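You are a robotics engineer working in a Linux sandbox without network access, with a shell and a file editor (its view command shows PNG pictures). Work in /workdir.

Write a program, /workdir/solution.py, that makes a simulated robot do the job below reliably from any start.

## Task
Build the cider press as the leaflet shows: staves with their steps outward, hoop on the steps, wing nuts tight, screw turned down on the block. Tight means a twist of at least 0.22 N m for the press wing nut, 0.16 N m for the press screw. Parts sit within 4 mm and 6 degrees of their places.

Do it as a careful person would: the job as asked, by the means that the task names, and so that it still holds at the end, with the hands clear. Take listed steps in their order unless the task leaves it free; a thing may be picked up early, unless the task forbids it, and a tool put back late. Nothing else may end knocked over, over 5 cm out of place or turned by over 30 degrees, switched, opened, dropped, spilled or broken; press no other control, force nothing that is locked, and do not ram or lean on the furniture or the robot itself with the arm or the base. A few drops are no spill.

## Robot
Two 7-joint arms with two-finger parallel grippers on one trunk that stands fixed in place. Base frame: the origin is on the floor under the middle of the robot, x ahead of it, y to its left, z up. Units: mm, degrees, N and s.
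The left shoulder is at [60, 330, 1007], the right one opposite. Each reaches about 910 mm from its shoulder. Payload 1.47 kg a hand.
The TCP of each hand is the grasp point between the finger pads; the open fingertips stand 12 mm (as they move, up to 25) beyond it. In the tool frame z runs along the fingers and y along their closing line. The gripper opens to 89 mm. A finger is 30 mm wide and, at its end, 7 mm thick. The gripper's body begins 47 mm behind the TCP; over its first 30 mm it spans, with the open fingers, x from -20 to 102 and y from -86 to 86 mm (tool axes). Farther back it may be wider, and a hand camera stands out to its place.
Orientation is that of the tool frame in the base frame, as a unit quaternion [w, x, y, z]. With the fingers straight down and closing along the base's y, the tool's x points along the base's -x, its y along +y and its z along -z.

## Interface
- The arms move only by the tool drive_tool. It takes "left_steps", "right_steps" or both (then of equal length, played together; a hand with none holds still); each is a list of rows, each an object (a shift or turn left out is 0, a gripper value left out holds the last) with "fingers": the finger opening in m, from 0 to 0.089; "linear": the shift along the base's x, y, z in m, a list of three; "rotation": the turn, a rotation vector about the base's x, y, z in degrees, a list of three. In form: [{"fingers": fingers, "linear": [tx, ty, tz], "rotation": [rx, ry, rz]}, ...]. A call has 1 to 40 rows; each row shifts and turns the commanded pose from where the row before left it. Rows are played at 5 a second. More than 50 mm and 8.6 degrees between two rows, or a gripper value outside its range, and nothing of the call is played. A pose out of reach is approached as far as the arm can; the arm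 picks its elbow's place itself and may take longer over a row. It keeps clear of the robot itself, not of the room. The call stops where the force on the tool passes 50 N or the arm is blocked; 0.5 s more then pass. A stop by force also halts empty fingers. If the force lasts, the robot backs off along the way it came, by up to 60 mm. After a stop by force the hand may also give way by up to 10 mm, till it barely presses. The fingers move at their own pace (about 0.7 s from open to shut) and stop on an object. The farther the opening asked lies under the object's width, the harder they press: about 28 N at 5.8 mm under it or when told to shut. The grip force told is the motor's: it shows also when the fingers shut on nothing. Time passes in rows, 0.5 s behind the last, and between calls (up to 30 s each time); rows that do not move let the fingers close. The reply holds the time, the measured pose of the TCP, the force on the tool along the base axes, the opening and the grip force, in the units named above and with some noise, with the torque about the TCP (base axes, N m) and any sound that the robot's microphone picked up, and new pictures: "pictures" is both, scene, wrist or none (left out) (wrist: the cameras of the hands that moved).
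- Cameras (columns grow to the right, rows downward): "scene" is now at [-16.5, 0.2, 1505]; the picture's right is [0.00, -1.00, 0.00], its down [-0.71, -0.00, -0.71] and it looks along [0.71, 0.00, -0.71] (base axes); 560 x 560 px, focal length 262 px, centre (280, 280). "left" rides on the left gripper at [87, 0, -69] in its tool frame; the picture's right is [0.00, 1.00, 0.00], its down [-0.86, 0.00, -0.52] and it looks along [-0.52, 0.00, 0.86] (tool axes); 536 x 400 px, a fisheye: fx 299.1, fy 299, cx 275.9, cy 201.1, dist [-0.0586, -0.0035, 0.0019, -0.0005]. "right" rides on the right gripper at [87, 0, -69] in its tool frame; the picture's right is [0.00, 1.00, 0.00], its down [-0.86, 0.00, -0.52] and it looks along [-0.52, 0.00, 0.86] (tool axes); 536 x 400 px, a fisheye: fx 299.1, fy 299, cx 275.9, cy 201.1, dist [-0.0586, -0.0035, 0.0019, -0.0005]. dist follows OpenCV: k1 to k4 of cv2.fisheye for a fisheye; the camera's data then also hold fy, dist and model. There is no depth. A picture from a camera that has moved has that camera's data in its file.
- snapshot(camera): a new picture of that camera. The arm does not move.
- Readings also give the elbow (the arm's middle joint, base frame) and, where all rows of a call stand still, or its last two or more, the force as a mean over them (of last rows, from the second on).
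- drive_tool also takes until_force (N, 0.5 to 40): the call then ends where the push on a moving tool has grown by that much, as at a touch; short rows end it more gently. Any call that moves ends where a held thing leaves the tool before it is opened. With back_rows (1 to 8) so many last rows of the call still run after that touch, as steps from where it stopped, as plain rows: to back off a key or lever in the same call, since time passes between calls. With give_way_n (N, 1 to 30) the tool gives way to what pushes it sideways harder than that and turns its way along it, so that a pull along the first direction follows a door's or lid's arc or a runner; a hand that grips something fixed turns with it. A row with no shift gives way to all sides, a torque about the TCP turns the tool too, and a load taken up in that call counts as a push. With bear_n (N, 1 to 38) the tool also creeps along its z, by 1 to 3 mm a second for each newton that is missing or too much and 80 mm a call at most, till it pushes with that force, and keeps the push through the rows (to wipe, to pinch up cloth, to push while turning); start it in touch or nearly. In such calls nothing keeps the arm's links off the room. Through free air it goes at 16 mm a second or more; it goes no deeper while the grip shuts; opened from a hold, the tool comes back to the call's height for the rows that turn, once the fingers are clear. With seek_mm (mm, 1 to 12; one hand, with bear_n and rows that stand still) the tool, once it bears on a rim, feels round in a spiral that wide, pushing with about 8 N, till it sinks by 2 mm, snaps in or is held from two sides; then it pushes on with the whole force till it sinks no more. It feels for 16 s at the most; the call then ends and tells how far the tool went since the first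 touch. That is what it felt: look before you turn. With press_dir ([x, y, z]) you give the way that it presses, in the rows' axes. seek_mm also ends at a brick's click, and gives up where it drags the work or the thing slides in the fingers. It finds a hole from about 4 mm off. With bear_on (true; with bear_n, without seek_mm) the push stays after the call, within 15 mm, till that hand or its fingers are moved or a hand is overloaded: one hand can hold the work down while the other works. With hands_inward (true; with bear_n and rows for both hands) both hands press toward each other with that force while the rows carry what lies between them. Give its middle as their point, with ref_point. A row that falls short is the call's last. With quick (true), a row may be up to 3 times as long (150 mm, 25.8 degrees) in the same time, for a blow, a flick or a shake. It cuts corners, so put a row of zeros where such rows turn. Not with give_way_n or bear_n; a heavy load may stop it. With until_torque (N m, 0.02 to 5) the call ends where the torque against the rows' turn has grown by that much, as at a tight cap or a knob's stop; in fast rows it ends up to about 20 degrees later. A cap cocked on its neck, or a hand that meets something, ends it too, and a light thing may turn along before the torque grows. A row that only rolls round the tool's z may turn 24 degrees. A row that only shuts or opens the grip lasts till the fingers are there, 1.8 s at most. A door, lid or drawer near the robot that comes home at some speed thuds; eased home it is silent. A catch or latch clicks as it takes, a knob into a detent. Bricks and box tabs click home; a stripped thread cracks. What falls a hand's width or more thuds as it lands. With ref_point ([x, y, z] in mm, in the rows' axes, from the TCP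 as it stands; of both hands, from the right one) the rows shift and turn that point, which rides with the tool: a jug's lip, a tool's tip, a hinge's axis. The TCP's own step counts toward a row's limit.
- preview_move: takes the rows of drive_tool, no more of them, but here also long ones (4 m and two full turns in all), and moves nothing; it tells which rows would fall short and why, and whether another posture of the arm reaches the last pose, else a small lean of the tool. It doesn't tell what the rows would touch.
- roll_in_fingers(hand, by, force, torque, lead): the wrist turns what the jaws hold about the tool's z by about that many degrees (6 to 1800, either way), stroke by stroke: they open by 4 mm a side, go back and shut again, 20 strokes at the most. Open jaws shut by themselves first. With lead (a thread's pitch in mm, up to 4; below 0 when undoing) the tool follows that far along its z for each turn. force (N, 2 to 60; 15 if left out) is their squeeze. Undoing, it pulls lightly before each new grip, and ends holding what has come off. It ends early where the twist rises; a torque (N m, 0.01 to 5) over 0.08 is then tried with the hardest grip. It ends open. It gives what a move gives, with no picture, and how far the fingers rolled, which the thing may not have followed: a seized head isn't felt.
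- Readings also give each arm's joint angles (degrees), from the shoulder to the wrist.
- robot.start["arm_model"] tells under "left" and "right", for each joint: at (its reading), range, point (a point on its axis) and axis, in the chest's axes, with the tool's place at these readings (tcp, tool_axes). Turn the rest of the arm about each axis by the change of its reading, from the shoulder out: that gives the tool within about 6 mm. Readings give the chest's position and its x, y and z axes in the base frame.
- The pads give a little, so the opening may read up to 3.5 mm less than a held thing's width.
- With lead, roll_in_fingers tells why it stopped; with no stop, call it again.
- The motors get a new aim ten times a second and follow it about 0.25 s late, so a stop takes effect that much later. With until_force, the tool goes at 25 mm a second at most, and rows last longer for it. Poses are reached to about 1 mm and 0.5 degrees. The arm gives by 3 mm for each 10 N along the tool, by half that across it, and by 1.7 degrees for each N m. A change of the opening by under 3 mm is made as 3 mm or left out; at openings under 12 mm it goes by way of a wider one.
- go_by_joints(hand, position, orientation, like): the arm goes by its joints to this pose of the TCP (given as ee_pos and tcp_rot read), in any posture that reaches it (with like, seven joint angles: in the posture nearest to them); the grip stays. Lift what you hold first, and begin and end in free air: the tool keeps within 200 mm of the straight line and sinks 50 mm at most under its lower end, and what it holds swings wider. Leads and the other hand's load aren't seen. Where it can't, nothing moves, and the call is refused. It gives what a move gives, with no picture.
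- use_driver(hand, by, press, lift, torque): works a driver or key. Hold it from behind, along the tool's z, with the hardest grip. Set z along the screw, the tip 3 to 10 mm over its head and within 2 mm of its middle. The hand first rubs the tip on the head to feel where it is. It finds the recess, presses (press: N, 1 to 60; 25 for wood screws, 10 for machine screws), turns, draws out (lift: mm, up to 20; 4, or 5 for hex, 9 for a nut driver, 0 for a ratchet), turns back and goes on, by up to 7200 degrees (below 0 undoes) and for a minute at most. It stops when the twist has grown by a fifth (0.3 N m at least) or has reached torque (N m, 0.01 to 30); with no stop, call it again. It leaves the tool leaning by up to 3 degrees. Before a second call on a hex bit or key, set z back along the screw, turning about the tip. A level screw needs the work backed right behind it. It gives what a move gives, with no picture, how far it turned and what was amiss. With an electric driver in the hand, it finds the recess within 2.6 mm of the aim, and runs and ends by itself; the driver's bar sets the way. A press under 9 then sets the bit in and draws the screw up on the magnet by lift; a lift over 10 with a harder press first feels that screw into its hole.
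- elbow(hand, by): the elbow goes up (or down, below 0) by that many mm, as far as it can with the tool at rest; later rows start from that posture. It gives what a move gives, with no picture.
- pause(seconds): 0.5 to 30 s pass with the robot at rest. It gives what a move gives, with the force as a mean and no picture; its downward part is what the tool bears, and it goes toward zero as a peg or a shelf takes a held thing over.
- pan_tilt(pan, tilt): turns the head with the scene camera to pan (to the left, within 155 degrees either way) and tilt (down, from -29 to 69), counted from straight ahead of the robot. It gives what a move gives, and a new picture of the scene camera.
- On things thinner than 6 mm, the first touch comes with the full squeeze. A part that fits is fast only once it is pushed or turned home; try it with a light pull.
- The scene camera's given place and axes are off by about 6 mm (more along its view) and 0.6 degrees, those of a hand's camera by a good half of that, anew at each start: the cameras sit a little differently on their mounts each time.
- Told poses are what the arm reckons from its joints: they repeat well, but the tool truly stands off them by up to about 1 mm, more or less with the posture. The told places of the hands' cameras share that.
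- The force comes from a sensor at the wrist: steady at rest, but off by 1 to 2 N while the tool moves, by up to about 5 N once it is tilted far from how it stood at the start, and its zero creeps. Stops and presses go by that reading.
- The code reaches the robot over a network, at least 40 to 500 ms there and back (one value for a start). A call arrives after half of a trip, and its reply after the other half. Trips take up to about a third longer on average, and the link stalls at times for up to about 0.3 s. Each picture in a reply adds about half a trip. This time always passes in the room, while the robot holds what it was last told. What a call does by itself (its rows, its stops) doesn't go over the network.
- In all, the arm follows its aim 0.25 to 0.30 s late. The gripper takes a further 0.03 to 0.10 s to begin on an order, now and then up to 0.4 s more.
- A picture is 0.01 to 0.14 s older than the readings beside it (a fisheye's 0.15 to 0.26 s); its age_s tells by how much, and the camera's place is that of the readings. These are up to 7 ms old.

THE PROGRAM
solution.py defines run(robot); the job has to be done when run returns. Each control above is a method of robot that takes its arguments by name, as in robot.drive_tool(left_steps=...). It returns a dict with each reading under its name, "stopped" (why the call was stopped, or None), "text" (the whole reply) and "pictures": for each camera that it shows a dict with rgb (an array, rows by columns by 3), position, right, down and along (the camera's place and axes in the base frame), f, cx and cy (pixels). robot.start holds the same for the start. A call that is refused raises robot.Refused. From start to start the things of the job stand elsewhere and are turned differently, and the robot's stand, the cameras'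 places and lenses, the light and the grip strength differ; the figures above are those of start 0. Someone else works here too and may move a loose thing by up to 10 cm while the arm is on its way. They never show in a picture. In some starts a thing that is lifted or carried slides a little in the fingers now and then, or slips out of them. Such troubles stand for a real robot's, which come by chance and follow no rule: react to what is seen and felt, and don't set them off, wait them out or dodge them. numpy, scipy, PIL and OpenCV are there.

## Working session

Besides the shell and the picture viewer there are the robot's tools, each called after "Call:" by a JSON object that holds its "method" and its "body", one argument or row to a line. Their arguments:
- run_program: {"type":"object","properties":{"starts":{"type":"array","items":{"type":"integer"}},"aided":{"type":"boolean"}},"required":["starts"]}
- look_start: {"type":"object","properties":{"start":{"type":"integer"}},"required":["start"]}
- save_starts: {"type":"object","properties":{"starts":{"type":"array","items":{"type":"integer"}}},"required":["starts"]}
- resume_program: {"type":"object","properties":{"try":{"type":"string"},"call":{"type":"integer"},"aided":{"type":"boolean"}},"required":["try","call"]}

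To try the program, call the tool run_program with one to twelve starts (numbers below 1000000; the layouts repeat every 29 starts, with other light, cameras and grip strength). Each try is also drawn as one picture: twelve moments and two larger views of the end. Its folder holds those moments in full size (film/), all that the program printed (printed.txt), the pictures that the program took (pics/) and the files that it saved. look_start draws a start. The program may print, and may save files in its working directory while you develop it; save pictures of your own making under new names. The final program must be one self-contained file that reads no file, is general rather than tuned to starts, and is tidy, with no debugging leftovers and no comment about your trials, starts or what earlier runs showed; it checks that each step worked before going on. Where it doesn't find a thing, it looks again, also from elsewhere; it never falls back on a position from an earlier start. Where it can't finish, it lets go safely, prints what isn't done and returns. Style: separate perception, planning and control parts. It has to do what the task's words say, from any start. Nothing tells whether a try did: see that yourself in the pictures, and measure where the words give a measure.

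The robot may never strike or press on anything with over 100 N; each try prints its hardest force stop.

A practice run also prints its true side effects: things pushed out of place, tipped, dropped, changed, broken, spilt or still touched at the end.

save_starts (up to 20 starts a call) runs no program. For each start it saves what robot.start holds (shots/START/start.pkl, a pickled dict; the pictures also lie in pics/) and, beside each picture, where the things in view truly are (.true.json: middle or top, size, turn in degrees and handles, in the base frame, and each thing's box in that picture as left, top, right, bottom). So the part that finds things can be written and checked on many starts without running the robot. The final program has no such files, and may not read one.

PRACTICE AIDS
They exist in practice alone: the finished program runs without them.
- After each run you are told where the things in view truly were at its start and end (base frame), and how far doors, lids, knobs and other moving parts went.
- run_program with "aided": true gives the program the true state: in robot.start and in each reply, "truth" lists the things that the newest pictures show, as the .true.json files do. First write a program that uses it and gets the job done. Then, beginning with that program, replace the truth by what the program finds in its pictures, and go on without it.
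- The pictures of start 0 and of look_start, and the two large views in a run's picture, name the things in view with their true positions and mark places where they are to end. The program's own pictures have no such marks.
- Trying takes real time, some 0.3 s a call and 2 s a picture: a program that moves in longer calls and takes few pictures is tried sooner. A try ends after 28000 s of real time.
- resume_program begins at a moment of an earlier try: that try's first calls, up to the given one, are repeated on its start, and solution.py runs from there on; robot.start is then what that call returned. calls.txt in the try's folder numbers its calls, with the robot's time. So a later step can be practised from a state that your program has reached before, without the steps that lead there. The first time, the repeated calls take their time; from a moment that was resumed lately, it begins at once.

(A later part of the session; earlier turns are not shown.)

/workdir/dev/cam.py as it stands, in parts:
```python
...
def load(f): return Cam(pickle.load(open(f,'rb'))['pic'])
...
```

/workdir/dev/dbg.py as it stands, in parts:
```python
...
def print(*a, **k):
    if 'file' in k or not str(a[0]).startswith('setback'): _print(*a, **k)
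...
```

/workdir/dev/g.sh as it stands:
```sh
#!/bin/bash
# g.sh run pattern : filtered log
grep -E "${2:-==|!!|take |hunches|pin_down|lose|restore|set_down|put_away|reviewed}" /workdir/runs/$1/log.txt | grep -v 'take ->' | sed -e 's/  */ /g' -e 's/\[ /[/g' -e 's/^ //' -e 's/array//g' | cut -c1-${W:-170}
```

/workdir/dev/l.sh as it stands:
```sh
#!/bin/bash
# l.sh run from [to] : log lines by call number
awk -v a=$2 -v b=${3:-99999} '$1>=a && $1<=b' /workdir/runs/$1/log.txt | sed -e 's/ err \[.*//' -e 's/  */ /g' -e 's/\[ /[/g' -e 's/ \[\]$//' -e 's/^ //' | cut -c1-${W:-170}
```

```bash
cd /workdir; W=200 dev/l.sh 030_start19 660 860 | grep -v '> [lr] ' | head -70; echo; W=220 dev/l.sh 030_start19 700 735 | head -50
```

```text
662 1303 see LEAFLET 12 d [-0.1 0.1 0.1 -0. 0.1 -0.1] s0.92 a1.00 n2670 at [998.4 37.3 874.2] lean1
662 1303 see RACK 12 d [0.9 -0.1 0.5 -0. 0.1 0.2] s0.85 a0.79 n949 at [593.1 -231.2 751. ] lean0
662 1303 see RACK 12 d [0.1 -0.2 0.2 0.1 -0. 0. ] s0.85 a0.68 n1060 at [605. 254.6 751. ] lean0
662 1303 see STAND 12 d [-0.4 -0.8 0.4 0. -0. 0. ] s0.76 a0.66 n759 at [723.2 -402. 761.9] lean0
662 1303 see STAVE 12 d [0.2 0.1 -0.1 -0. 0. 0.7] s0.50 a0.48 n244 at [814.9 10.1 820.4] lean0
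662 1303 see STAVE 12 d [-0.2 -0.3 -0.1 -0. 0. 0.3] s0.80 a0.87 n276 at [543.4 -248.9 806. ] lean0
662 1303 see STAVE 12 d [1. -0.2 -0.4 0. -0.1 -0.2] s0.64 a0.96 n497 at [597.5 -205.6 806.1] lean0
662 1303 see STAVE 12 d [-0.3 0.5 -0.3 -0. 0. 0.8] s0.79 a0.84 n269 at [588.5 -256.9 805.7] lean0
662 1303 see STAVE 12 d [0.9 -0. -1.6 0. -0.1 -0.1] s0.61 a0.83 n593 at [710.5 -50.6 818.9] lean0
662 1303 see STAVE 12 d [1.1 0. -0.6 -0. -0. 0.3] s0.69 a0.90 n579 at [633.7 -264.7 806. ] lean0
662 1303 see STAVE 12 d [0.1 0.2 -0.3 0. 0.1 0.5] s0.82 a0.78 n251 at [559.3 280.9 806.5] lean0
662 1303 see STAVE 12 d [-0.6 0.6 -0.5 0. 0.1 3. ] s0.74 a0.96 n374 at [558.3 229.3 806.2] lean0
662 1303 see STAVE 12 d [-0. 0.3 -0.4 0. 0. -0.6] s0.75 a0.86 n408 at [605.1 280.9 806.5] lean0
662 1303 see STAVE 12 d [0.2 0.3 -1.2 -0. -0.2 0.1] s0.65 a0.72 n588 at [674.7 10.4 819.3] lean0
662 1303 see STAVE 12 d [0.1 -0.2 -1. 0. -0.1 0.5] s0.78 a0.88 n661 at [651.1 280.2 805.9] lean0
662 1303 see STAVE 12 d [0.1 -0.1 -0.3 0. -0. 0.4] s0.58 a0.83 n508 at [744.8 79.9 820.2] lean0
662 1303 see NUT 12 d [0. -0.1 -0.2 0. -0. 0.7] s0.74 a0.47 n417 at [644.4 396.6 752.1] lean0
662 1303 see NUT 12 d [-0.1 -0.1 0.1 0. -0. 0.3] s0.70 a0.44 n670 at [727. -266.7 752.4] lean0
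662 1303 see COLLAR 12 d [-0. -0.1 -0.3 -0. 0. 0. ] s0.83 a0.62 n213 at [594. 370.8 744.2] lean0
662 1303 see COLLAR 12 d [0.4 0.1 0.2 -0. 0. 0. ] s0.86 a0.51 n149 at [531.5 -340.8 744.7] lean0
662 1303 see HOOP 12 d [-0.1 -0.9 -1.5 0.1 -0.3 0.1] s0.66 a0.73 n3161 at [744.5 9.1 866. ] lean0
662 1303 see BLOCK 12 d [-1.1 0.3 -0.6 0. 0.6 -0. ] s0.67 a0.91 n1557 at [744.3 10.2 844.8] lean1
662 1303 see BEAM 12 d [0.3 -0.6 -0.9 -0.1 -0.4 -0.1] s0.84 a0.70 n4667 at [744.9 9.5 942.7] lean0
662 1303 hunches SCREW [array([764., -348., 747.]), array([773., -299., 780.]), array([496., 264., 812.])] 29s
680 1355 pin_down SCREW (array([763. , -348.4, 747.5]), 'lean87 s0.43 q0.31') 20s
680 1355 restore SCREW [763. -348.4 747.5] lean87
680 1355 reviewed; lost
680 1355 == step 19 SCREW real 1594
681 1355 can_make -> True
681 1355 take screw right [763. -348.4 747.5] lean87 to [744.7 10. 925. ] e31 h40>30 tilt3>90 w12 drop0 st606/495 real 1601
685 1376 see SCREW 1 d [-1.8 2. 0.2 -0.1 -0. -1.8] s0.57 a0.74 n244
685 1376 see SCREW 1 d [0.8 -2.3 -0.2 -0. -0. -1.7] s0.34 a0.69 n238
694 1389 see SCREW 1 d [-0.8 -0.8 0.2 -1.8 0.5 0.5] s0.75 a0.74 n240
694 1389 see SCREW 1 d [-0.8 -1. 0.2 -1.8 0.5 0.6] s0.75 a0.74 n243
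694 1389 see SCREW 1 d [-0.4 -0.2 -3.3 -1.9 3.1 0.6] s0.74 a0.75 n236
694 1389 see SCREW 1 d [-5. -2.1 -3.9 -0.4 1.2 1.2] s0.34 a0.82 n234
694 1389 see SCREW 1 d [2.4 -1.9 -0.7 -0. -0.8 1.4] s0.22 a0.44 n242
694 1389 see SCREW 1 d [-0.1 -1.8 -3.3 0.1 -1.1 1.4] s0.22 a0.44 n231
694 1389 see SCREW 1 d [-0.8 1.4 6.1 -3.9 3.9 -0.7] s0.74 a0.76 n235
694 1389 see SCREW 1 d [-0. -2.3 -1.4 0.1 5.4 2. ] s0.54 a0.77 n245
694 1389 check_load -> held [0.4 0.8 0.9]
694 1389 take -> w 11.5 q [-25. 60. 46. 61. -44. 68. -21.]
695 1389 carry [722. -370. 817.] [743. -283. 893.] [768. -195. 971.] [786. -132. 1031.] [762. -48. 994.] [746. 7. 975.]
699 1404 see SCREW 1 d [-1. -1.1 -0.1 -1.9 0.2 0.7] s0.79 a0.84 n240
699 1404 see SCREW 1 d [-1.1 -0.9 -0.3 -2.3 0.1 0.6] s0.79 a0.84 n240
699 1404 see SCREW 1 d [7. -0.9 -1.1 -2.2 -0.3 0.6] s0.78 a0.84 n241
699 1404 see SCREW 1 d [-1.2 -0.7 0.7 -2.2 0.2 0.6] s0.41 a0.52 n219
699 1404 see SCREW 1 d [6. -0.9 5.2 -1.6 2.2 0.9] s0.40 a0.53 n213
699 1404 see SCREW 1 d [2.5 -0.7 5.2 0. 1.3 0.6] s0.30 a0.49 n166
699 1404 see SCREW 1 d [-0.8 -0.2 -6. -3.4 -3.2 0. ] s0.79 a0.84 n244
699 1404 see SCREW 1 d [9. -0.2 -2.4 -3. -1.1 0.2] s0.75 a0.84 n241
699 1404 check_load -> held [0.6 1.1 1.3]
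699 1404 see PRESS 1 d [0.2 0.1 0. -0. 0. -0. ] s0.36 a0.53 n36
719 1434 enter -> False h33.4
723 1439 see SCREW 1 d [-1.1 -1.1 -0.5 -2. -0.1 0.7] s0.79 a0.84 n239
723 1439 see SCREW 1 d [-1.1 -0.9 -0.6 -2.5 -0.1 0.6] s0.79 a0.85 n240
723 1439 see SCREW 1 d [7.1 -0.1 -5.1 -3.3 -2.7 0.1] s0.79 a0.85 n245
723 1439 see SCREW 1 d [-1.3 -1.1 5.1 -1.9 2.6 0.8] s0.40 a0.53 n217
723 1439 see SCREW 1 d [6.6 -1.1 7.2 -1.7 3.7 0.9] s0.40 a0.53 n214
723 1439 see SCREW 1 d [1.4 -1. 5.4 -0.1 0.8 0.7] s0.31 a0.49 n167
723 1439 see SCREW 1 d [-0.8 -0.2 -6. -3.6 -3.3 0. ] s0.79 a0.85 n244
723 1439 see SCREW 1 d [8.9 -0.5 -1.4 -2.9 -0.6 0.3] s0.77 a0.85 n239
723 1439 check_load -> held [0.6 1.1 1.7]
723 1439 see PRESS 1 d [0.6 0.3 0.1 0. 0. -0. ] s0.53 a0.49 n36
805 1563 enter -> False h33.2
806 1565 !! set_down Trouble('the screw does not go in')
806 1565 !! TROUBLE Trouble('the screw does not go in')
806 1565 == review real 1739
806 1565 put_away
810 1569 see SCREW 1 d [-0.8 -1.4 -1.5 -2.3 -0.5 0.9] s0.77 a0.83 n242

703 1410 > r [727.7 -1. 1013.9] F [-0.4, -1.1, -1.6] M [0.12, -0.15, 0.09] w 11.5 ['stopped in rd): the force on the tool changed by as much as']
705 1413 > r [728.6 -1.4 1014.1] F [-0.3, -0.6, -1.1] M [0.13, -0.14, 0.08] w 11.5 ['stopped in r): the force on the tool changed by as much as ']
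707 1416 > r [727.7 -0.2 1014.1] F [-0.7, -1.5, -1.1] M [0.13, -0.13, 0.12] w 11.5 ['stopped in r): the force on the tool changed by as much as ']
709 1419 > r [727.7 -1.5 1013.9] F [-0.3, -0.9, -0.6] M [0.12, -0.13, 0.05] w 11.5 ['stopped in r): the force on the tool changed by as much as ']
711 1422 > r [729.3 -1.1 1014. ] F [-0.5, -1.2, -1.0] M [0.13, -0.16, 0.08] w 11.5 ['stopped in r): the force on the tool changed by as much as ']
713 1425 > r [726.6 -0.5 1014.1] F [-0.6, -1.1, -0.8] M [0.13, -0.12, 0.09] w 11.5 ['stopped in r): the force on the tool changed by as much as ']
715 1428 > r [728.6 -0.2 1014.1] F [-0.2, -0.9, -1.4] M [0.12, -0.14, 0.08] w 11.5 ['stopped in r): the force on the tool changed by as much as ']
717 1431 > r [727.9 -2.9 1014.1] F [-0.4, -0.9, -0.7] M [0.11, -0.13, 0.06] w 11.5 ['stopped in r): the force on the tool changed by as much as ']
719 1434 > r [728.6 -1.6 1014. ] F [-0.7, -1.2, -0.9] M [0.12, -0.14, 0.12] w 11.5 ['stopped in r): the force on the tool changed by as much as ']
719 1434 enter -> False h33.4
723 1439 see SCREW 1 d [-1.1 -1.1 -0.5 -2. -0.1 0.7] s0.79 a0.84 n239
723 1439 see SCREW 1 d [-1.1 -0.9 -0.6 -2.5 -0.1 0.6] s0.79 a0.85 n240
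723 1439 see SCREW 1 d [7.1 -0.1 -5.1 -3.3 -2.7 0.1] s0.79 a0.85 n245
723 1439 see SCREW 1 d [-1.3 -1.1 5.1 -1.9 2.6 0.8] s0.40 a0.53 n217
723 1439 see SCREW 1 d [6.6 -1.1 7.2 -1.7 3.7 0.9] s0.40 a0.53 n214
723 1439 see SCREW 1 d [1.4 -1. 5.4 -0.1 0.8 0.7] s0.31 a0.49 n167
723 1439 see SCREW 1 d [-0.8 -0.2 -6. -3.6 -3.3 0. ] s0.79 a0.85 n244
723 1439 see SCREW 1 d [8.9 -0.5 -1.4 -2.9 -0.6 0.3] s0.77 a0.85 n239
723 1439 check_load -> held [0.6 1.1 1.7]
723 1439 see PRESS 1 d [0.6 0.3 0.1 0. 0. -0. ] s0.53 a0.49 n36
727 1445 > r [729.2 -0.9 1013.9] F [-0.6, -1.1, -1.0] M [0.11, -0.12, 0.09] w 11.5 ['stopped in rd): the force on the tool changed by as much as']
729 1448 > r [729.4 -1.6 1013.9] F [-0.4, -0.8, -0.7] M [0.12, -0.14, 0.04] w 11.5 ['stopped in r): the force on the tool changed by as much as ']
731 1451 > r [727.3 0.1 1013.8] F [-0.6, -0.9, -0.5] M [0.12, -0.1, 0.1] w 11.5 ['stopped in r): the force on the tool changed by as much as ']
733 1454 > r [728.5 -1.7 1013.9] F [-0.4, -1.1, -0.7] M [0.11, -0.15, 0.08] w 11.5 ['stopped in r): the force on the tool changed by as much as ']
735 1457 > r [730. 0.1 1013.8] F [-0.6, -1.0, -1.1] M [0.13, -0.1, 0.09] w 11.5 ['stopped in r): the force on the tool changed by as much as ']
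```

```bash
cd /workdir; for s in 7 9; do echo == $s; W=200 dev/g.sh 030_start$s 'can_make -> False|TROUBLE|== |take |preview' | awk '{k=$3" "$5; if (k==p) c++; else c=0; p=k; if (c<3) print}' | head -50; done
```

```text
== 7
42 87 == step 0 STAVE real 177
43 87 take stave left [576.8 243.9 806.3] lean0 to [814.5 9.8 760.3] e20 h-0>-180 tilt-35>-35 w28 drop0 st617/624 real 188
76 192 == step 3 STAVE real 258
77 192 take stave left [668.9 243.6 806.3] lean0 to [744.7 79.9 760.3] e20 h90>-0 tilt35>35 w8 drop0 st588/530 real 260
102 256 == step 9 STAVE real 315
106 263 take stave right [650.9 -181.1 806.3] lean0 to [709.5 -50.7 760.3] e20 h-96>-30 tilt20>20 w8 drop0 st585/601 real 319
130 314 == step 11 STAVE real 363
134 323 take stave left [669.2 293.7 806.3] lean0 to [674.5 10. 760.3] e20 h-90>-90 tilt20>20 w8 drop0 st549/601 real 368
165 386 == review real 418
207 458 == step 12 HOOP real 466
211 477 take hoop left [799.1 317.1 749.6] lean0 to [744.5 9.9 856.3] e24 h47>50 tilt20>20 w5 drop0 st551/608 real 478
224 505 !! TROUBLE Dropped('the injected drop')
224 505 == review real 503
281 621 > preview_move ['left hand would fall short: row 3, 4 (row 3: joint 1 at its end (1 is at the shoulder); short by 48.0 mm and 10.0 degrees; another posture of the arm reaches the last pose)']
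282 621 > preview_move ['left hand would fall short: row 2, 3 (row 2: joint 1 at its end (1 is at the shoulder); short by 53.0 mm and 18.0 degrees; another posture of the arm reaches the last pose)']
283 621 > preview_move ['left hand would fall short: row 2, 3 (row 2: joint 1, 6 at its end (1 is at the shoulder); short by 37.0 mm and 13.0 degrees; another posture of the arm reaches the last pose)
283 621 == step 12 HOOP real 634
284 621 > preview_move ['left hand would fall short: row 1, 2, 3, 4, 5, 6 (row 1: joint 1 at its end (1 is at the shoulder); short by 11.0 mm and 6.0 degrees; another posture of the arm reaches the la
284 621 can_make -> False hoop left [868.4 276.8 751.1] lean0 to [744.5 9.9 856.3] e24 h45>50 tilt30>30 w5 drop0 st600/598 real 641
285 621 > preview_move ['left hand would fall short: row 1, 2, 3, 4, 5, 6 (row 1: the arm is stretched; short by 17.0 mm and 7.0 degrees; another posture of the arm reaches the last pose)']
285 621 can_make -> False hoop left [868.4 276.8 751.1] lean0 to [744.5 9.9 856.3] e24 h35>40 tilt25>25 w5 drop0 st608/587 real 642
286 621 > preview_move ['left hand would fall short: row 1, 2, 3, 4, 5, 6 (row 1: the arm is stretched; short by 12.0 mm and 5.0 degrees; another posture of the arm reaches the last pose)']
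286 621 can_make -> False hoop left [868.4 276.8 751.1] lean0 to [744.5 9.9 856.3] e24 h35>40 tilt30>30 w5 drop0 st595/579 real 642
287 621 > preview_move ['left hand would fall short: row 1, 2, 3, 4, 5, 6 (row 1: joint 1 at its end (1 is at the shoulder); short by 16.0 mm and 9.0 degrees; another posture of the arm reaches the la
287 621 can_make -> False hoop left [868.4 276.8 751.1] lean0 to [744.5 9.9 856.3] e24 h45>50 tilt25>25 w5 drop0 st611/603 real 643
288 621 > preview_move ['left hand would fall short: row 1, 2, 3, 4, 5, 6 (row 1: joint 7 at its end (1 is at the shoulder); short by 18.0 mm and 10.0 degrees; another posture of the arm reaches the l
288 621 can_make -> False hoop left [868.4 276.8 751.1] lean0 to [745. 480. 740.3] e0 h-55>-80 tilt30>30 w5 drop0 st602/570 real 685
289 621 > preview_move ['left hand would fall short: row 1, 2, 3, 4, 5, 6 (row 1: joint 7 at its end (1 is at the shoulder); short by 18.0 mm and 10.0 degrees; another posture of the arm reaches the l
289 621 can_make -> False hoop left [868.4 276.8 751.1] lean0 to [745. 520. 740.3] e0 h-55>-80 tilt30>30 w5 drop0 st602/587 real 685
290 621 > preview_move ['left hand would fall short: row 1, 2, 3, 4, 5, 6 (row 1: joint 1 at its end (1 is at the shoulder); short by 11.0 mm and 6.0 degrees; another posture of the arm reaches the la
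290 621 can_make -> False hoop left [868.4 276.8 751.1] lean0 to [745. 520. 740.3] e0 h45>-10 tilt30>30 w5 drop0 st600/571 real 685
291 621 > preview_move ['left hand would fall short: row 1, 2, 3, 4, 5, 6, 7 (row 1: joint 7 at its end (1 is at the shoulder); short by 11.0 mm and 3.0 degrees; another posture of the arm reaches the
291 621 can_make -> False hoop left [868.4 276.8 751.1] lean0 to [710. 520. 740.3] e0 h-35>-90 tilt30>30 w5 drop0 st595/584 real 686
292 621 > preview_move ['left hand would fall short: row 1, 2, 3, 4, 5, 6 (row 1: joint 1 at its end (1 is at the shoulder); short by 11.0 mm and 6.0 degrees; another posture of the arm reaches the la
292 621 can_make -> False hoop left [868.4 276.8 751.1] lean0 to [744.5 9.9 856.3] e24 h45>50 tilt30>30 w5 drop0 st600/598 real 686
293 621 > preview_move ['left hand would fall short: row 1, 2, 3, 4, 5, 6 (row 1: the arm is stretched; short by 17.0 mm and 7.0 degrees; another posture of the arm reaches the last pose)']
293 621 can_make -> False hoop left [868.4 276.8 751.1] lean0 to [744.5 9.9 856.3] e24 h35>40 tilt25>25 w5 drop0 st608/587 real 686
294 621 > preview_move ['left hand would fall short: row 1, 2, 3, 4, 5, 6 (row 1: the arm is stretched; short by 12.0 mm and 5.0 degrees; another posture of the arm reaches the last pose)']
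294 621 can_make -> False hoop left [868.4 276.8 751.1] lean0 to [744.5 9.9 856.3] e24 h35>40 tilt30>30 w5 drop0 st595/579 real 687
295 621 > preview_move ['left hand would fall short: row 1, 2, 3, 4, 5, 6 (row 1: joint 1 at its end (1 is at the shoulder); short by 16.0 mm and 9.0 degrees; another posture of the arm reaches the la
295 621 can_make -> False hoop left [868.4 276.8 751.1] lean0 to [744.5 9.9 856.3] e24 h45>50 tilt25>25 w5 drop0 st611/603 real 687
296 621 > preview_move ['left hand would fall short: row 1, 2, 3, 4, 5, 6 (row 1: joint 7 at its end (1 is at the shoulder); short by 18.0 mm and 10.0 degrees; another posture of the arm reaches the l
296 621 can_make -> False hoop left [868.4 276.8 751.1] lean0 to [745. 480. 740.3] e0 h-55>-80 tilt30>30 w5 drop0 st602/570 real 706
297 621 > preview_move ['left hand would fall short: row 1, 2, 3, 4, 5, 6 (row 1: joint 7 at its end (1 is at the shoulder); short by 18.0 mm and 10.0 degrees; another posture of the arm reaches the l
297 621 can_make -> False hoop left [868.4 276.8 751.1] lean0 to [745. 520. 740.3] e0 h-55>-80 tilt30>30 w5 drop0 st602/587 real 706
298 621 > preview_move ['left hand would fall short: row 1, 2, 3, 4, 5, 6 (row 1: joint 1 at its end (1 is at the shoulder); short by 11.0 mm and 6.0 degrees; another posture of the arm reaches the la
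298 621 can_make -> False hoop left [868.4 276.8 751.1] lean0 to [745. 520. 740.3] e0 h45>-10 tilt30>30 w5 drop0 st600/571 real 707
299 621 > preview_move ['left hand would fall short: row 1, 2, 3, 4, 5, 6, 7 (row 1: joint 7 at its end (1 is at the shoulder); short by 11.0 mm and 3.0 degrees; another posture of the arm reaches the
299 621 can_make -> False hoop left [868.4 276.8 751.1] lean0 to [710. 520. 740.3] e0 h-35>-90 tilt30>30 w5 drop0 st595/584 real 707
300 621 > preview_move ['left hand would fall short: row 1, 2, 3, 4, 5 (row 1: joint 7 at its end (1 is at the shoulder); short by 18.0 mm and 10.0 degrees; another posture of the arm reaches the last
== 9
42 78 == step 0 STAVE real 182
43 78 take stave left [542.6 233.3 806.1] lean0 to [814.4 10.4 760.1] e20 h-10>-180 tilt-40>-40 w28 drop0 st610/608 real 192
86 180 == step 3 STAVE real 262
90 190 take stave right [671.9 -205.7 806.1] lean0 to [744.4 80.4 760.1] e20 h105>0 tilt35>35 w8 drop0 st584/608 real 270
114 238 == step 9 STAVE real 318
115 238 take stave right [684. -255.9 806.1] lean0 to [709.4 -50.2 760.1] e20 h-76>-30 tilt20>20 w8 drop0 st559/601 real 319
138 280 == step 11 STAVE real 357
142 288 take stave left [633.1 217.4 805.9] lean0 to [674.4 10.4 760.1] e20 h-100>-90 tilt20>20 w8 drop0 st528/601 real 361
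174 340 == review real 402
216 402 == step 12 HOOP real 448
220 422 take hoop left [818. 344.4 751.1] lean0 to [744.5 10.4 856.1] e24 h74>50 tilt20>20 w5 drop0 st588/608 real 464
233 447 !! TROUBLE Dropped('the injected drop')
233 447 == review real 490
292 555 == step 12 HOOP real 622
293 555 take hoop left [765.1 320.9 750.8] lean0 to [744.5 10.4 856.1] e24 h51>40 tilt20>20 w5 drop0 st518/596 real 637
317 630 == step 13 BLOCK real 697
321 638 take block right [795.5 -249.1 805.1] lean0 to [744.4 10.4 780.1] e100 h1>30 tilt30>30 w36 drop0 st546/603 real 703
334 664 !! TROUBLE Dropped('the injected drop')
334 664 == review real 731
389 766 > preview_move ['right hand would fall short: row 1 (row 1: the arm is stretched; short by 32.0 mm and 10.0 degrees; another posture of the arm reaches the last pose)']
390 766 > preview_move ['right hand would fall short: row 1 (row 1: the arm is stretched; short by 32.0 mm and 10.0 degrees; another posture of the arm reaches the last pose)']
391 766 > preview_move ['right hand would fall short: row 1 (row 1: the arm is stretched; short by 32.0 mm and 10.0 degrees; another posture of the arm reaches the last pose)']
394 766 == step 13 BLOCK real 878
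395 766 > preview_move ['right hand would fall short: row 1, 2, 3, 4, 5, 6 (row 1: the arm is stretched; short by 11.0 mm and 5.0 degrees; another posture of the arm reaches the last pose)']
395 766 can_make -> False block right [823.3 -199.7 804.9] lean0 to [744.4 10.4 780.1] e100 h-11>30 tilt30>30 w36 drop0 st589/603 real 891
396 766 > preview_move ['right hand would fall short: row 1, 2, 3, 4, 5 (row 1: the arm is stretched; short by 53.0 mm and 17.0 degrees; another posture of the arm reaches the last pose)']
396 766 can_make -> False block right [823.3 -199.7 804.9] lean0 to [744.4 10.4 780.1] e100 h4>30 tilt30>30 w36 drop0 st581/603 real 891
397 766 > preview_move ['right hand would fall short: row 1, 2, 3, 4, 5 (row 1: the arm is stretched; short by 57.0 mm and 13.0 degrees; another posture of the arm reaches the last pose)']
397 766 can_make -> False block right [823.3 -199.7 804.9] lean0 to [744.4 10.4 780.1] e100 h19>30 tilt30>30 w36 drop0 st582/603 real 891
398 766 > preview_move ['right hand would fall short: row 1, 2, 3, 4, 5 (row 1: the arm is stretched; short by 61.0 mm and 12.0 degrees; another posture of the arm reaches the last pose)']
398 766 can_make -> False block right [823.3 -199.7 804.9] lean0 to [744.4 10.4 780.1] e100 h34>30 tilt30>30 w36 drop0 st592/603 real 892
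399 766 > preview_move ['right hand would fall short: row 1, 2, 3, 4, 5 (row 1: the arm is stretched; short by 60.0 mm and 22.0 degrees; another posture of the arm reaches the last pose)']
399 766 can_make -> False block right [823.3 -199.7 804.9] lean0 to [745. -520. 740.1] e0 h4>45 tilt25>25 w36 drop0 st600/597 real 924
400 766 > preview_move ['right hand would fall short: row 1, 2, 3, 4, 5 (row 1: the arm is stretched; short by 60.0 mm and 22.0 degrees; another posture of the arm reaches the last pose)']
400 766 can_make -> False block right [823.3 -199.7 804.9] lean0 to [710. -520. 740.1] e0 h4>45 tilt25>25 w36 drop0 st600/565 real 924
401 766 > preview_move ['right hand would fall short: row 1, 2, 3, 4, 5, 6, 7 (row 1: the arm is stretched; short by 11.0 mm and 5.0 degrees; another posture of the arm reaches the last pose)']
401 766 can_make -> False block right [823.3 -199.7 804.9] lean0 to [710. -520. 740.1] e0 h-11>60 tilt30>30 w36 drop0 st589/590 real 925
402 766 > preview_move ['right hand would fall short: row 1, 2, 3, 4, 5 (row 1: the arm is stretched; short by 60.0 mm and 22.0 degrees; another posture of the arm reaches the last pose)']
402 766 can_make -> False block right [823.3 -199.7 804.9] lean0 to [675. -520. 740.1] e0 h4>45 tilt25>25 w36 drop0 st600/534 real 925
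403 766 > preview_move ['right hand would fall short: row 1, 2, 3, 4, 5, 6 (row 1: the arm is stretched; short by 11.0 mm and 5.0 degrees; another posture of the arm reaches the last pose)']
403 766 can_make -> False block right [823.3 -199.7 804.9] lean0 to [744.4 10.4 780.1] e100 h-11>30 tilt30>30 w36 drop0 st589/603 real 935
404 766 > preview_move ['right hand would fall short: row 1, 2, 3, 4, 5 (row 1: the arm is stretched; short by 53.0 mm and 17.0 degrees; another posture of the arm reaches the last pose)']
404 766 can_make -> False block right [823.3 -199.7 804.9] lean0 to [744.4 10.4 780.1] e100 h4>30 tilt30>30 w36 drop0 st581/603 real 935
405 766 > preview_move ['right hand would fall short: row 1, 2, 3, 4, 5 (row 1: the arm is stretched; short by 57.0 mm and 13.0 degrees; another posture of the arm reaches the last pose)']
405 766 can_make -> False block right [823.3 -199.7 804.9] lean0 to [744.4 10.4 780.1] e100 h19>30 tilt30>30 w36 drop0 st582/603 real 935
406 766 > preview_move ['right hand would fall short: row 1, 2, 3, 4, 5 (row 1: the arm is stretched; short by 61.0 mm and 12.0 degrees; another posture of the arm reaches the last pose)']
406 766 can_make -> False block right [823.3 -199.7 804.9] lean0 to [744.4 10.4 780.1] e100 h34>30 tilt30>30 w36 drop0 st592/603 real 935
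407 766 > preview_move ['right hand would fall short: row 1, 2, 3, 4, 5 (row 1: the arm is stretched; short by 60.0 mm and 22.0 degrees; another posture of the arm reaches the last pose)']
407 766 can_make -> False block right [823.3 -199.7 804.9] lean0 to [745. -520. 740.1] e0 h4>45 tilt25>25 w36 drop0 st600/597 real 958
408 766 > preview_move ['right hand would fall short: row 1, 2, 3, 4, 5 (row 1: the arm is stretched; short by 60.0 mm and 22.0 degrees; another posture of the arm reaches the last pose)']
```

```bash
cd /workdir; W=250 dev/l.sh 030_start7 262 283 | grep -v ' see ' | head -20; W=200 dev/l.sh 030_start7 302 400 | grep -v ' see \|can_make -> False\|preview_move' | head -30;  sed -n 268,284p runs/030_start7/calls.txt | cut -c1-200; python3 - <<'E'
import pickle
s=pickle.load(open('shots/1/start.pkl','rb'))
for j in s['arm_model']['left']['joints'] if isinstance(s['arm_model']['left'],dict) and 'joints' in s['arm_model']['left'] else [s['arm_model']['left']]: print(j)
E
```

```text
265 576 hunches HOOP [array([868., 275., 751.]), array([856., 298., 808.])] 26s
281 621 > preview_move ['left hand would fall short: row 3, 4 (row 3: joint 1 at its end (1 is at the shoulder); short by 48.0 mm and 10.0 degrees; another posture of the arm reaches the last pose)']
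282 621 > preview_move ['left hand would fall short: row 2, 3 (row 2: joint 1 at its end (1 is at the shoulder); short by 53.0 mm and 18.0 degrees; another posture of the arm reaches the last pose)']
283 621 > preview_move ['left hand would fall short: row 2, 3 (row 2: joint 1, 6 at its end (1 is at the shoulder); short by 37.0 mm and 13.0 degrees; another posture of the arm reaches the last pose)']
283 621 pin_down HOOP (array([868.4, 276.8, 751.1]), 'lean0 s0.65 q0.57') 18s
283 621 restore HOOP [868.4 276.8 751.1] lean0
283 621 reviewed; lost
283 621 == step 12 HOOP real 634
303 621 !! TROUBLE Trouble('no hoop can be brought to its place')
303 621 == review real 718
304 692 > l [780.2 285.2 952.6] F [-0.3, -1.2, -0.8] M [0.1, -0.12, 0.13] w 88.8
340 747 lose HOOP [868.4 276.8 751.1]
340 747 hunches HOOP [array([868., 277., 751.]), array([871., 283., 803.]), array([814., 212., 825.])] 23s
358 788 pin_down HOOP (array([868.6, 276.6, 751.1]), 'lean0 s0.67 q0.60') 13s
358 788 restore HOOP [868.6 276.6 751.1] lean0
358 788 reviewed; lost
358 788 == step 12 HOOP real 831
363 788 can_make -> True
363 788 take hoop left [868.6 276.6 751.1] lean0 to [745. 480. 740.3] e0 h-55>-80 tilt30>30 w5 drop0 st602/570 real 911
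369 845 > l [805.9 237.3 778.1] F [0.2, -0.6, 0.4] M [0.11, 0.05, 0.03] w 23.6
371 848 > l [805.8 237.6 797.9] F [0.1, -0.8, -1.1] M [0.08, 0.12, 0.05] w 4.4
374 852 check_load -> held [0.3 0. -0.2] est-true [0.4 2.5 8.6] tilt 0.5/6
374 852 take -> w 4.4 q [154. -69. -130. 65. -28. 44. -45.]
375 852 carry [863. 290. 770.] [833. 343. 768.] [804. 391. 767.] [794. 407. 766.] [771. 443. 762.] [750. 473. 759.]
379 864 check_load -> held [2.9 -2.1 -7.1] est-true [1. 0.8 0.7] tilt 5.3/5
383 872 > l [668.9 470.9 778.1] F [0.7, -0.8, 0.7] M [0.12, 0.15, 0.02] w 4.4 ['stopped in r: the force on the tool changed by as much as w']
383 872 lower -> h0.9
385 876 > l [664.6 469.4 823. ] F [0.3, -0.7, 0.6] M [0.16, 0.07, 0.01] w 24.0
386 877 set_down -> [1. 0.3 0.7 0. 0.1 -0.1]
386 877 == step 12 HOOP real 954
389 877 can_make -> True
389 877 take hoop left [746. 480.3 752. ] lean0 to [744.5 9.9 856.3] e24 h10>40 tilt25>25 w5 drop0 st535/587 real 965
394 894 > l [727.9 552.5 778.7] F [-0.1, -0.6, -0.6] M [0.08, -0.04, 0.04] w 24.0
396 897 > l [727.4 553.3 798.5] F [-0.1, -0.8, -2.1] M [0.21, -0.03, 0.06] w 4.0
399 901 check_load -> held [-1. -0.4 0.1] est-true [-0.6 -0.6 0.8] tilt 1.2/1
399 901 take -> w 4.0 q [138. -46. -153. 91. -31. 24. 9.]
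400 901 carry [743. 467. 791.] [729. 333. 983.] [725. 199. 1011.] [717. 8. 1055.] [733. 9. 965.] [745. 10. 898.]
268 602.7 s go_by_joints
269 603.1 s preview_move
270 606.4 s drive_tool
271 607.7 s drive_tool
272 608.2 s preview_move
273 610.3 s drive_tool
274 611.6 s drive_tool
275 612.1 s preview_move
276 615.0 s drive_tool
277 616.3 s drive_tool
278 616.8 s preview_move
279 619.9 s drive_tool
280 621.1 s drive_tool
281 622.0 s preview_move
282 623.3 s preview_move
283 624.5 s preview_move
284 639.8 s preview_move
{'at': [84.79, -43.25, -44.05, 114.94, -28.84, 97.96, -134.72], 'range': [[-175.0, 175.0], [-116.0, 118.0], [-175.0, 175.0], [-3.0, 181.0], [-175.0, 175.0], [-95.0, 178.0], [-175.0, 175.0]], 'point': [[60.0, 330.0, 0.0], [60.0, 330.0, 0.0], [41.8, 529.9, 213.4], [80.6, 505.9, 239.3], [339.2, 298.0, 354.3], [339.2, 298.0, 354.3], [392.9, 244.0, 257.3]], 'axis': [[0.0, 0.0, -1.0], [0.9959, 0.0907, 0.0], [0.0622, -0.6823, -0.7284], [0.6698, 0.5696, -0.4764], [-0.6971, 0.7033, -0.1393], [0.7101, 0.7041, 0.0014], [-0.0016, -0.0004, 1.0]], 'slides': [False, False, False, False, False, False, False], 'tcp': [393.1, 244.1, 107.5], 'tool_axes': [[-1.0, -0.0008, -0.0016], [-0.0008, 1.0, 0.0004], [0.0016, 0.0004, -1.0]]}
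```

```bash
cd /workdir; ls runs/030_start19/pics | tail -12; ls runs/030_start19/pics | grep -E '^(069|070|072)' ; ls runs/030_start19/film
```

```text
923_right.json
923_right.png
925_right.json
925_right.png
927_right.json
927_right.png
929_right.json
929_right.png
931_right.json
931_right.png
933_right.json
933_right.png
00_0s.png
01_35s.png
02_118s.png
03_175s.png
04_248s.png
05_391s.png
06_551s.png
07_867s.png
08_1019s.png
09_1197s.png
10_1475s.png
11_1670s.png
```

```bash
cd /workdir; ls runs/030_start19/pics | awk -F_ '{print $1}' | sort -n | uniq | tail -150 | tr '\n' ' '; sed -n '696,700p;720,724p' runs/030_start19/calls.txt; cat runs/030_start19/printed.txt | cut -c1-400; W=200 dev/l.sh 030_start19 726 806 | grep '> r' | awk '{print $5,$6,$7}' | tr '\n' ' '
```

```text
243 246 250 259 264 266 274 277 280 283 286 290 296 299 302 305 308 312 315 321 324 328 331 335 338 341 347 350 360 365 367 371 373 382 390 395 397 405 408 411 414 417 420 428 431 434 437 440 443 446 453 456 459 462 466 469 472 475 481 490 495 497 500 502 511 519 526 528 535 539 542 545 548 551 558 561 564 567 570 573 577 583 586 589 592 598 605 607 611 614 621 626 633 635 638 640 657 665 670 672 679 682 686 689 692 695 702 705 708 711 714 717 724 727 730 733 736 741 748 750 754 756 778 780 867 869 875 877 883 885 891 893 897 899 903 905 907 909 911 913 915 917 919 921 923 925 927 929 931 933 696 1400.9 s drive_tool
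697 1401.9 s drive_tool
698 1403.0 s drive_tool
699 1404.0 s drive_tool
700 1405.8 s drive_tool
720 1435.6 s drive_tool
721 1436.6 s drive_tool
722 1437.6 s drive_tool
723 1438.6 s drive_tool
724 1440.4 s drive_tool
not done: screw
['12:injected drop', '13:injected drop', '14:injected drop', '19:injected drop', '19:screw does not go in', '19:e is no place to put the screw', '19:e is no place to put the screw', '19:e is no place to put the screw', '19:e is no place to put the screw', '19:e is no place to put the screw', '19:e is no place to put the screw', '19:e is no place to put the screw']
[729.2 -0.9 1013.9] [729.4 -1.6 1013.9] [727.3 0.1 1013.8] [728.5 -1.7 1013.9] [730. 0.1 1013.8] [727.4 -1.3 1014.1] [728.9 1.1 1013.8] [728.8 -2.3 1013.9] [730.3 -0.6 1013.9] [726.6 -0.4 1014.1] [728.1 0.6 1013.6] [730.3 -1.8 1013.9] [727.4 1.1 1014. [726.9 -2.3 1013.7] [730. 1. 1013.8] [728.2 -2.9 1013.7] [730.3 0.1 1013.8] [727.2 -1.1 1013.9] [729.1 1.7 1013.9] [729.9 -3.2 1013.9] [731.3 -1.4 1014. [726.2 0.3 1014. [727.5 1.2 1014. [730.4 -1.8 1013.7] [726.4 1. 1014.1] [729.1 -2.8 1014. [731.4 -1.2 1013.6] [726.2 -0.8 1014. [727.9 1.7 1013.9] [727.3 -2.4 1013.9] [726.2 -2.7 1014. [731.6 1.6 1011.8] [729.2 1.5 1013.8] [730.7 -3.6 1014. [731.6 -2. 1013.8] [725.9 1.2 1014.1] [726. 2.5 1014. [728. -3.8 1014. [731.6 -0.4 1013.7] [726.5 -1.7 1014. 
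```

```bash
cd /workdir; python3 - <<'E'
import cv2, numpy as np
d='runs/030_start19/pics/'
ims=[cv2.imread(d+n+'_right.png') for n in ('741','750','780','869')]
ims=[cv2.resize(i[60:400,130:430],None,fx=1.5,fy=1.5,interpolation=cv2.INTER_CUBIC) for i in ims]
cv2.imwrite('v/a.png',np.hstack(ims))
E
```

```text
(no output)
```

View /workdir/v/a.png

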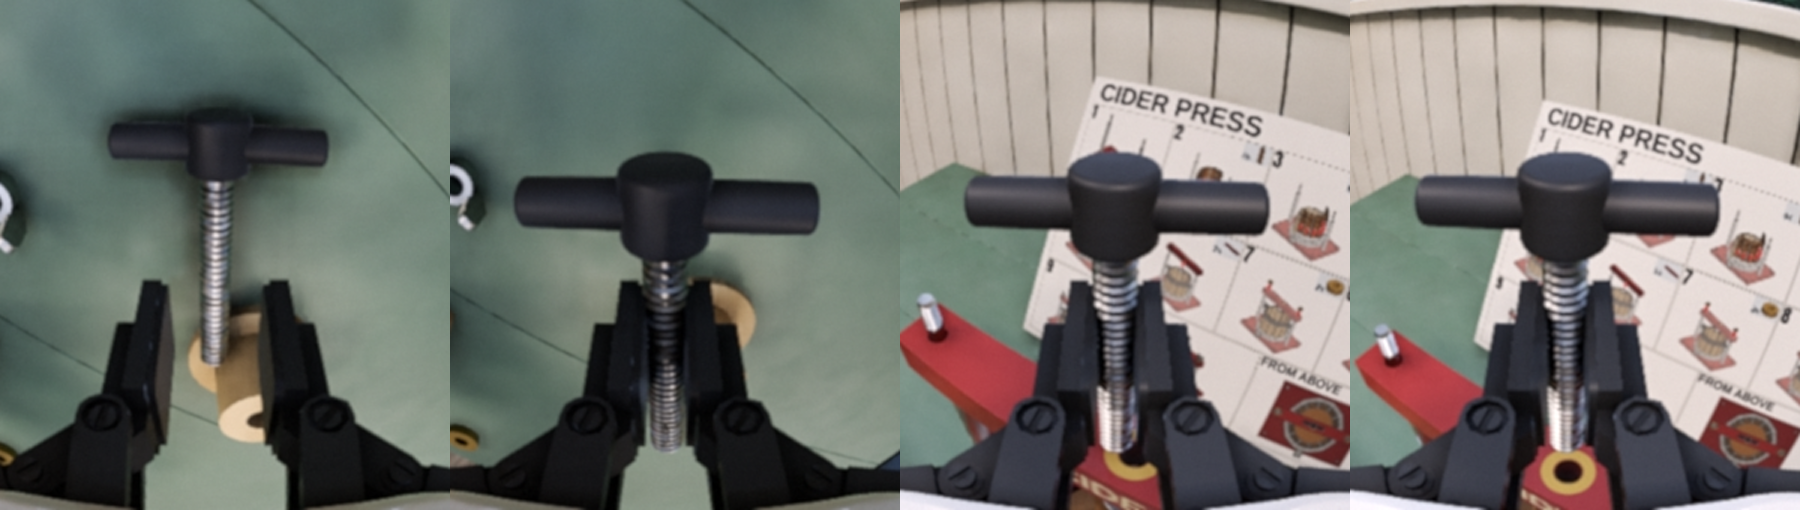

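```bash
cd /workdir; cat src/a_geometry.py
```

```text
"""Build the cider press: staves, hoop, block, crossbeam, collars, wing nuts and screw.

The file has five parts: geometry, the shapes of the parts, perception, planning and control.
Lengths are in mm, angles in degrees, and a pose is a 4 x 4 matrix in the robot's base frame.
"""
import collections
import contextlib
import copy
import functools
import itertools

import cv2
import numpy as np
from scipy.ndimage import distance_transform_edt, gaussian_filter
from scipy.spatial import ConvexHull
from scipy.spatial.transform import Rotation

# ======================================================================================
# Geometry
# ======================================================================================

UP = np.array([0.0, 0.0, 1.0])


def shift(x=0.0, y=0.0, z=0.0):
    pose = np.eye(4)
    pose[:3, 3] = x, y, z
    return pose


def spin(x=0.0, y=0.0, z=0.0):
    """The turn by a rotation vector in degrees."""
    pose = np.eye(4)
    pose[:3, :3] = cv2.Rodrigues(np.radians([x, y, z], dtype=float))[0]
    return pose


def inverse(pose):
    back = np.eye(4)
    back[:3, :3] = pose[:3, :3].T
    back[:3, 3] = -pose[:3, :3].T @ pose[:3, 3]
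    return back


def carry(pose, points):
    return np.asarray(points, float) @ pose[:3, :3].T + pose[:3, 3]


def moved(pose, by):
    """The pose shifted along the base axes."""
    return shift(*by) @ pose


def level_with(pose, other):
    """The pose at the height of another."""
    return moved(pose, (other[2, 3] - pose[2, 3]) * UP)


def nudged(pose, step, about=None):
    """The pose shifted by step[:3] and turned by step[3:] about a point, along the base axes."""
    about = pose[:3, 3] if about is None else np.asarray(about, float)
    return shift(*(about + step[:3])) @ spin(*step[3:]) @ shift(*-about) @ pose


def turn_between(a, b):
    """Rotation vector, in base axes, that takes the axes of pose a to those of pose b."""
    return Rotation.from_matrix(b[:3, :3] @ a[:3, :3].T).as_rotvec(degrees=True)


def blend(a, b, share):
    return nudged(a, share * np.r_[b[:3, 3] - a[:3, 3], turn_between(a, b)])


def heading(pose):
    return np.degrees(np.arctan2(pose[1, 0], pose[0, 0]))


def lean(pose):
    """Angle between the pose's z axis and the vertical."""
    return np.degrees(np.arccos(np.clip(pose[2, 2], -1, 1)))


def tilt_of(direction):
    """The rotation vector of the shortest turn from straight down to a direction."""
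    axis = np.cross(-UP, direction)
    return axis * np.degrees(np.arctan2(np.linalg.norm(axis), -direction[2])) / (np.linalg.norm(axis) + 1e-9)


def wrap(angle, period=360):
    return (angle + period / 2) % period - period / 2


def toward(angle):
    return np.array([np.cos(np.radians(angle)), np.sin(np.radians(angle)), 0.0])


def spaced(half, step):
    """Middles of equal pieces, about one step long, of the stretch from -half to half."""
    count = max(1, int(round(2 * half / step)))
    return ((np.arange(count) + 0.5) / count * 2 - 1) * half


class Box:
    """A cuboid between given limits along the axes of the frame `at`."""

    def __init__(self, x, y, z, stuff, at=np.eye(4)):
        limits = np.array([x, y, z], float)
        self.half = np.abs(limits[:, 1] - limits[:, 0]) / 2
        self.pose = at @ shift(*limits.mean(1))
        self.stuff = stuff

    def distance(self, points):
        over = np.abs(points) - self.half
        return np.linalg.norm(np.maximum(over, 0), axis=-1) + np.minimum(over.max(-1), 0)

    def hit(self, eye, rays):
        """How far along each ray the body begins (infinite for a miss)."""
        rays = np.where(np.abs(rays) < 1e-9, 1e-9, rays)
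        a, b = (-self.half - eye) / rays, (self.half - eye) / rays
        near, far = np.minimum(a, b).max(-1), np.maximum(a, b).min(-1)
        return np.where((near < far) & (near > 0), near, np.inf)

    def edges(self, eye, step):
        """Points on the edges, with the edges' directions."""
        points, along = [], []
        for axis in range(3):
            run = spaced(self.half[axis], step)
            for signs in itertools.product((-1, 1), repeat=2):
                corner = np.insert(np.array(signs, float), axis, 0) * self.half
                points.append(corner + np.outer(run, np.eye(3)[axis]))
                along.append(np.tile(np.eye(3)[axis], (len(run), 1)))
        return np.vstack(points), np.vstack(along)

    def skin(self, step):
        axes = [np.linspace(-h, h, int(2 * h / step) + 2) for h in self.half]
        grid = np.stack(np.meshgrid(*axes), -1).reshape(-1, 3)
        return grid[self.distance(grid) > -1e-6]


class Tube:
    """A cylinder, with or without a bore, along the z axis of the frame `at`."""

    def __init__(self, radius, z, stuff, bore=0.0, at=np.eye(4)):
        self.radius, self.bore, self.stuff = radius, bore, stuff
        self.half = np.array([radius, radius, abs(z[1] - z[0]) / 2])
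        self.pose = at @ shift(z=np.mean(z))

    def distance(self, points):
        r = np.hypot(points[..., 0], points[..., 1])
        side = np.maximum(r - self.radius, self.bore - r) if self.bore else r - self.radius
        end = np.abs(points[..., 2]) - self.half[2]
        return np.hypot(np.maximum(side, 0), np.maximum(end, 0)) + np.minimum(np.maximum(side, end), 0)

    def hit(self, eye, rays):
        rise = np.where(np.abs(rays[:, 2]) < 1e-9, 1e-9, rays[:, 2])
        far = (np.sign(eye[2]) * self.half[2] - eye[2]) / rise
        r = np.linalg.norm(eye[:2] + far[:, None] * rays[:, :2], axis=1)
        near = np.where((far > 0) & (r <= self.radius) & (r >= self.bore), far, np.inf)
        a, b = (rays[:, :2] ** 2).sum(1) + 1e-12, rays[:, :2] @ eye[:2]
        for radius, sign in ((self.radius, -1), (self.bore, 1)):
            root = b * b - a * (eye[:2] @ eye[:2] - radius ** 2)
            far = (-b + sign * np.sqrt(np.maximum(root, 0))) / a
            on_wall = (root > 0) & (far > 0) & (np.abs(eye[2] + far * rise) <= self.half[2])
            near = np.where(on_wall, np.minimum(near, far), near)
        return near

    def circle(self, radius, step):
        angle = np.pi * spaced(1, min(step / (np.pi * radius), 0.1))
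        return np.column_stack([np.cos(angle), np.sin(angle), 0 * angle])

    def edges(self, eye, step):
        """Points on the rims and on the two outlines as seen from the eye."""
        points, along = [], []
        for radius in filter(None, (self.radius, self.bore)):
            ring = self.circle(radius, step)
            for z in (-self.half[2], self.half[2]):
                points.append(radius * ring + z * UP)
                along.append(np.cross(UP, ring))
        away = np.hypot(eye[0], eye[1])
        if away > 1.5 * self.radius:
            run = spaced(self.half[2], step)
            for sign in (-1, 1):
                angle = np.degrees(np.arctan2(eye[1], eye[0]) + sign * np.arccos(self.radius / away))
                points.append(self.radius * toward(angle) + np.outer(run, UP))
                along.append(np.tile(UP, (len(run), 1)))
        return np.vstack(points), np.vstack(along)

    def skin(self, step):
        levels = np.linspace(-self.half[2], self.half[2], int(2 * self.half[2] / step) + 2)
        points = [self.radius * self.circle(self.radius, step) + z * UP for z in levels]
        for radius in np.arange(self.bore or step / 2, self.radius, step):
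            points += [radius * self.circle(radius, step) + z * UP for z in levels[[0, -1]]]
        return np.vstack(points)


class Shape:
    """A rigid body made of boxes and tubes.

    Of a plain one a camera sees only the outline. A turn about z by the period leaves it as it was.
    """

    def __init__(self, *pieces, plain=False, period=360):
        self.pieces, self.plain, self.period = pieces, plain, period
        self.into = [inverse(piece.pose) for piece in pieces]
        corners = np.array([carry(piece.pose, piece.half * list(itertools.product((-1, 1), repeat=3))) for piece in pieces])
        self.lows, self.highs = corners.min(1), corners.max(1)
        self.middle, self.extent = (self.highs.max(0) + self.lows.min(0)) / 2, (self.highs.max(0) - self.lows.min(0)) / 2
        self.size = np.linalg.norm(corners - self.middle, axis=-1).max()
        self.skins = {}

    def skin(self, step=6.0):
        """Points all over the surface, about one step apart, and up to twice that on large pieces."""
        if step not in self.skins:
            points = np.vstack([carry(piece.pose, piece.skin(step * np.clip(np.median(piece.half) / 15, 1, 2)))
                                for piece in self.pieces])
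            self.skins[step] = points[self.distance(points) > -1]
        return self.skins[step]

    def gap(self, points, far):
        """Distance to the nearest of the points, or `far` if none is nearer."""
        points = points[(np.abs(points - self.middle) < self.extent + max(far, 0)).all(1)]
        if len(points):
            apart = np.maximum(points.min(0) - self.highs, self.lows - points.max(0)).max(1)
            for k in np.argsort(apart):
                if apart[k] < max(far, 0):
                    far = min(far, self.pieces[k].distance(carry(self.into[k], points)).min())
        return far

    def levelled(self, pose):
        """The pose turned about the middle, as little as can be, so that the body could rest on a level top."""
        hull = ConvexHull(self.skin(3.0))
        normals, offsets, middle = hull.equations[:, :3], hull.equations[:, 3], hull.points.mean(0)
        feet = middle - (normals @ middle + offsets)[:, None] * normals
        downs = normals[(feet @ normals.T + offsets).max(1) < 0.05] @ pose[:3, :3].T
        return nudged(pose, np.r_[0, 0, 0, -tilt_of(downs[downs[:, 2].argmin()])], carry(pose, self.middle))

    def rest(self, pose):
        """The levelled pose, resting on z = 0 with its middle over the origin."""
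        pose = self.levelled(pose)
        return moved(pose, -np.r_[carry(pose, self.middle)[:2], carry(pose, self.skin(3.0))[:, 2].min()])

    def flips(self):
        """No turn, and the half turns about the axes through the middle: they leave the outline much as it was."""
        return [nudged(np.eye(4), np.r_[0, 0, 0, turn], self.middle) for turn in 180 * np.eye(4, 3, -1)]

    def placed(self, pose):
        """The pieces, set at a pose, to build a larger shape from."""
        pieces = [copy.copy(piece) for piece in self.pieces]
        for piece in pieces:
            piece.pose = pose @ piece.pose
        return pieces

    def distance(self, points):
        return np.min([piece.distance(carry(into, points)) for piece, into in zip(self.pieces, self.into)], axis=0)

    def hit(self, eye, rays):
        """Distance to the body along each of the unit rays, and what it is made of there."""
        depth, stuff = np.full(len(rays), np.inf), np.full(len(rays), '', object)
        to_middle = self.middle - eye
        close = np.flatnonzero(to_middle @ to_middle - (rays @ to_middle) ** 2 < self.size ** 2)
        if len(close):
            each = np.array([piece.hit(carry(into, eye), rays[close] @ into[:3, :3].T)
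                             for piece, into in zip(self.pieces, self.into)])
            depth[close] = each.min(0)
            stuff[close] = np.array([piece.stuff for piece in self.pieces], object)[each.argmin(0)]
        return depth, stuff

    def edges(self, eye, step):
        """Points and directions of the edges; pieces of no stuff take up room but show none."""
        points, along = [], []
        for piece, into in zip(self.pieces, self.into):
            if piece.stuff:
                p, d = piece.edges(carry(into, eye), step)
                points.append(carry(piece.pose, p))
                along.append(d @ piece.pose[:3, :3].T)
        return np.vstack(points), np.vstack(along)
```

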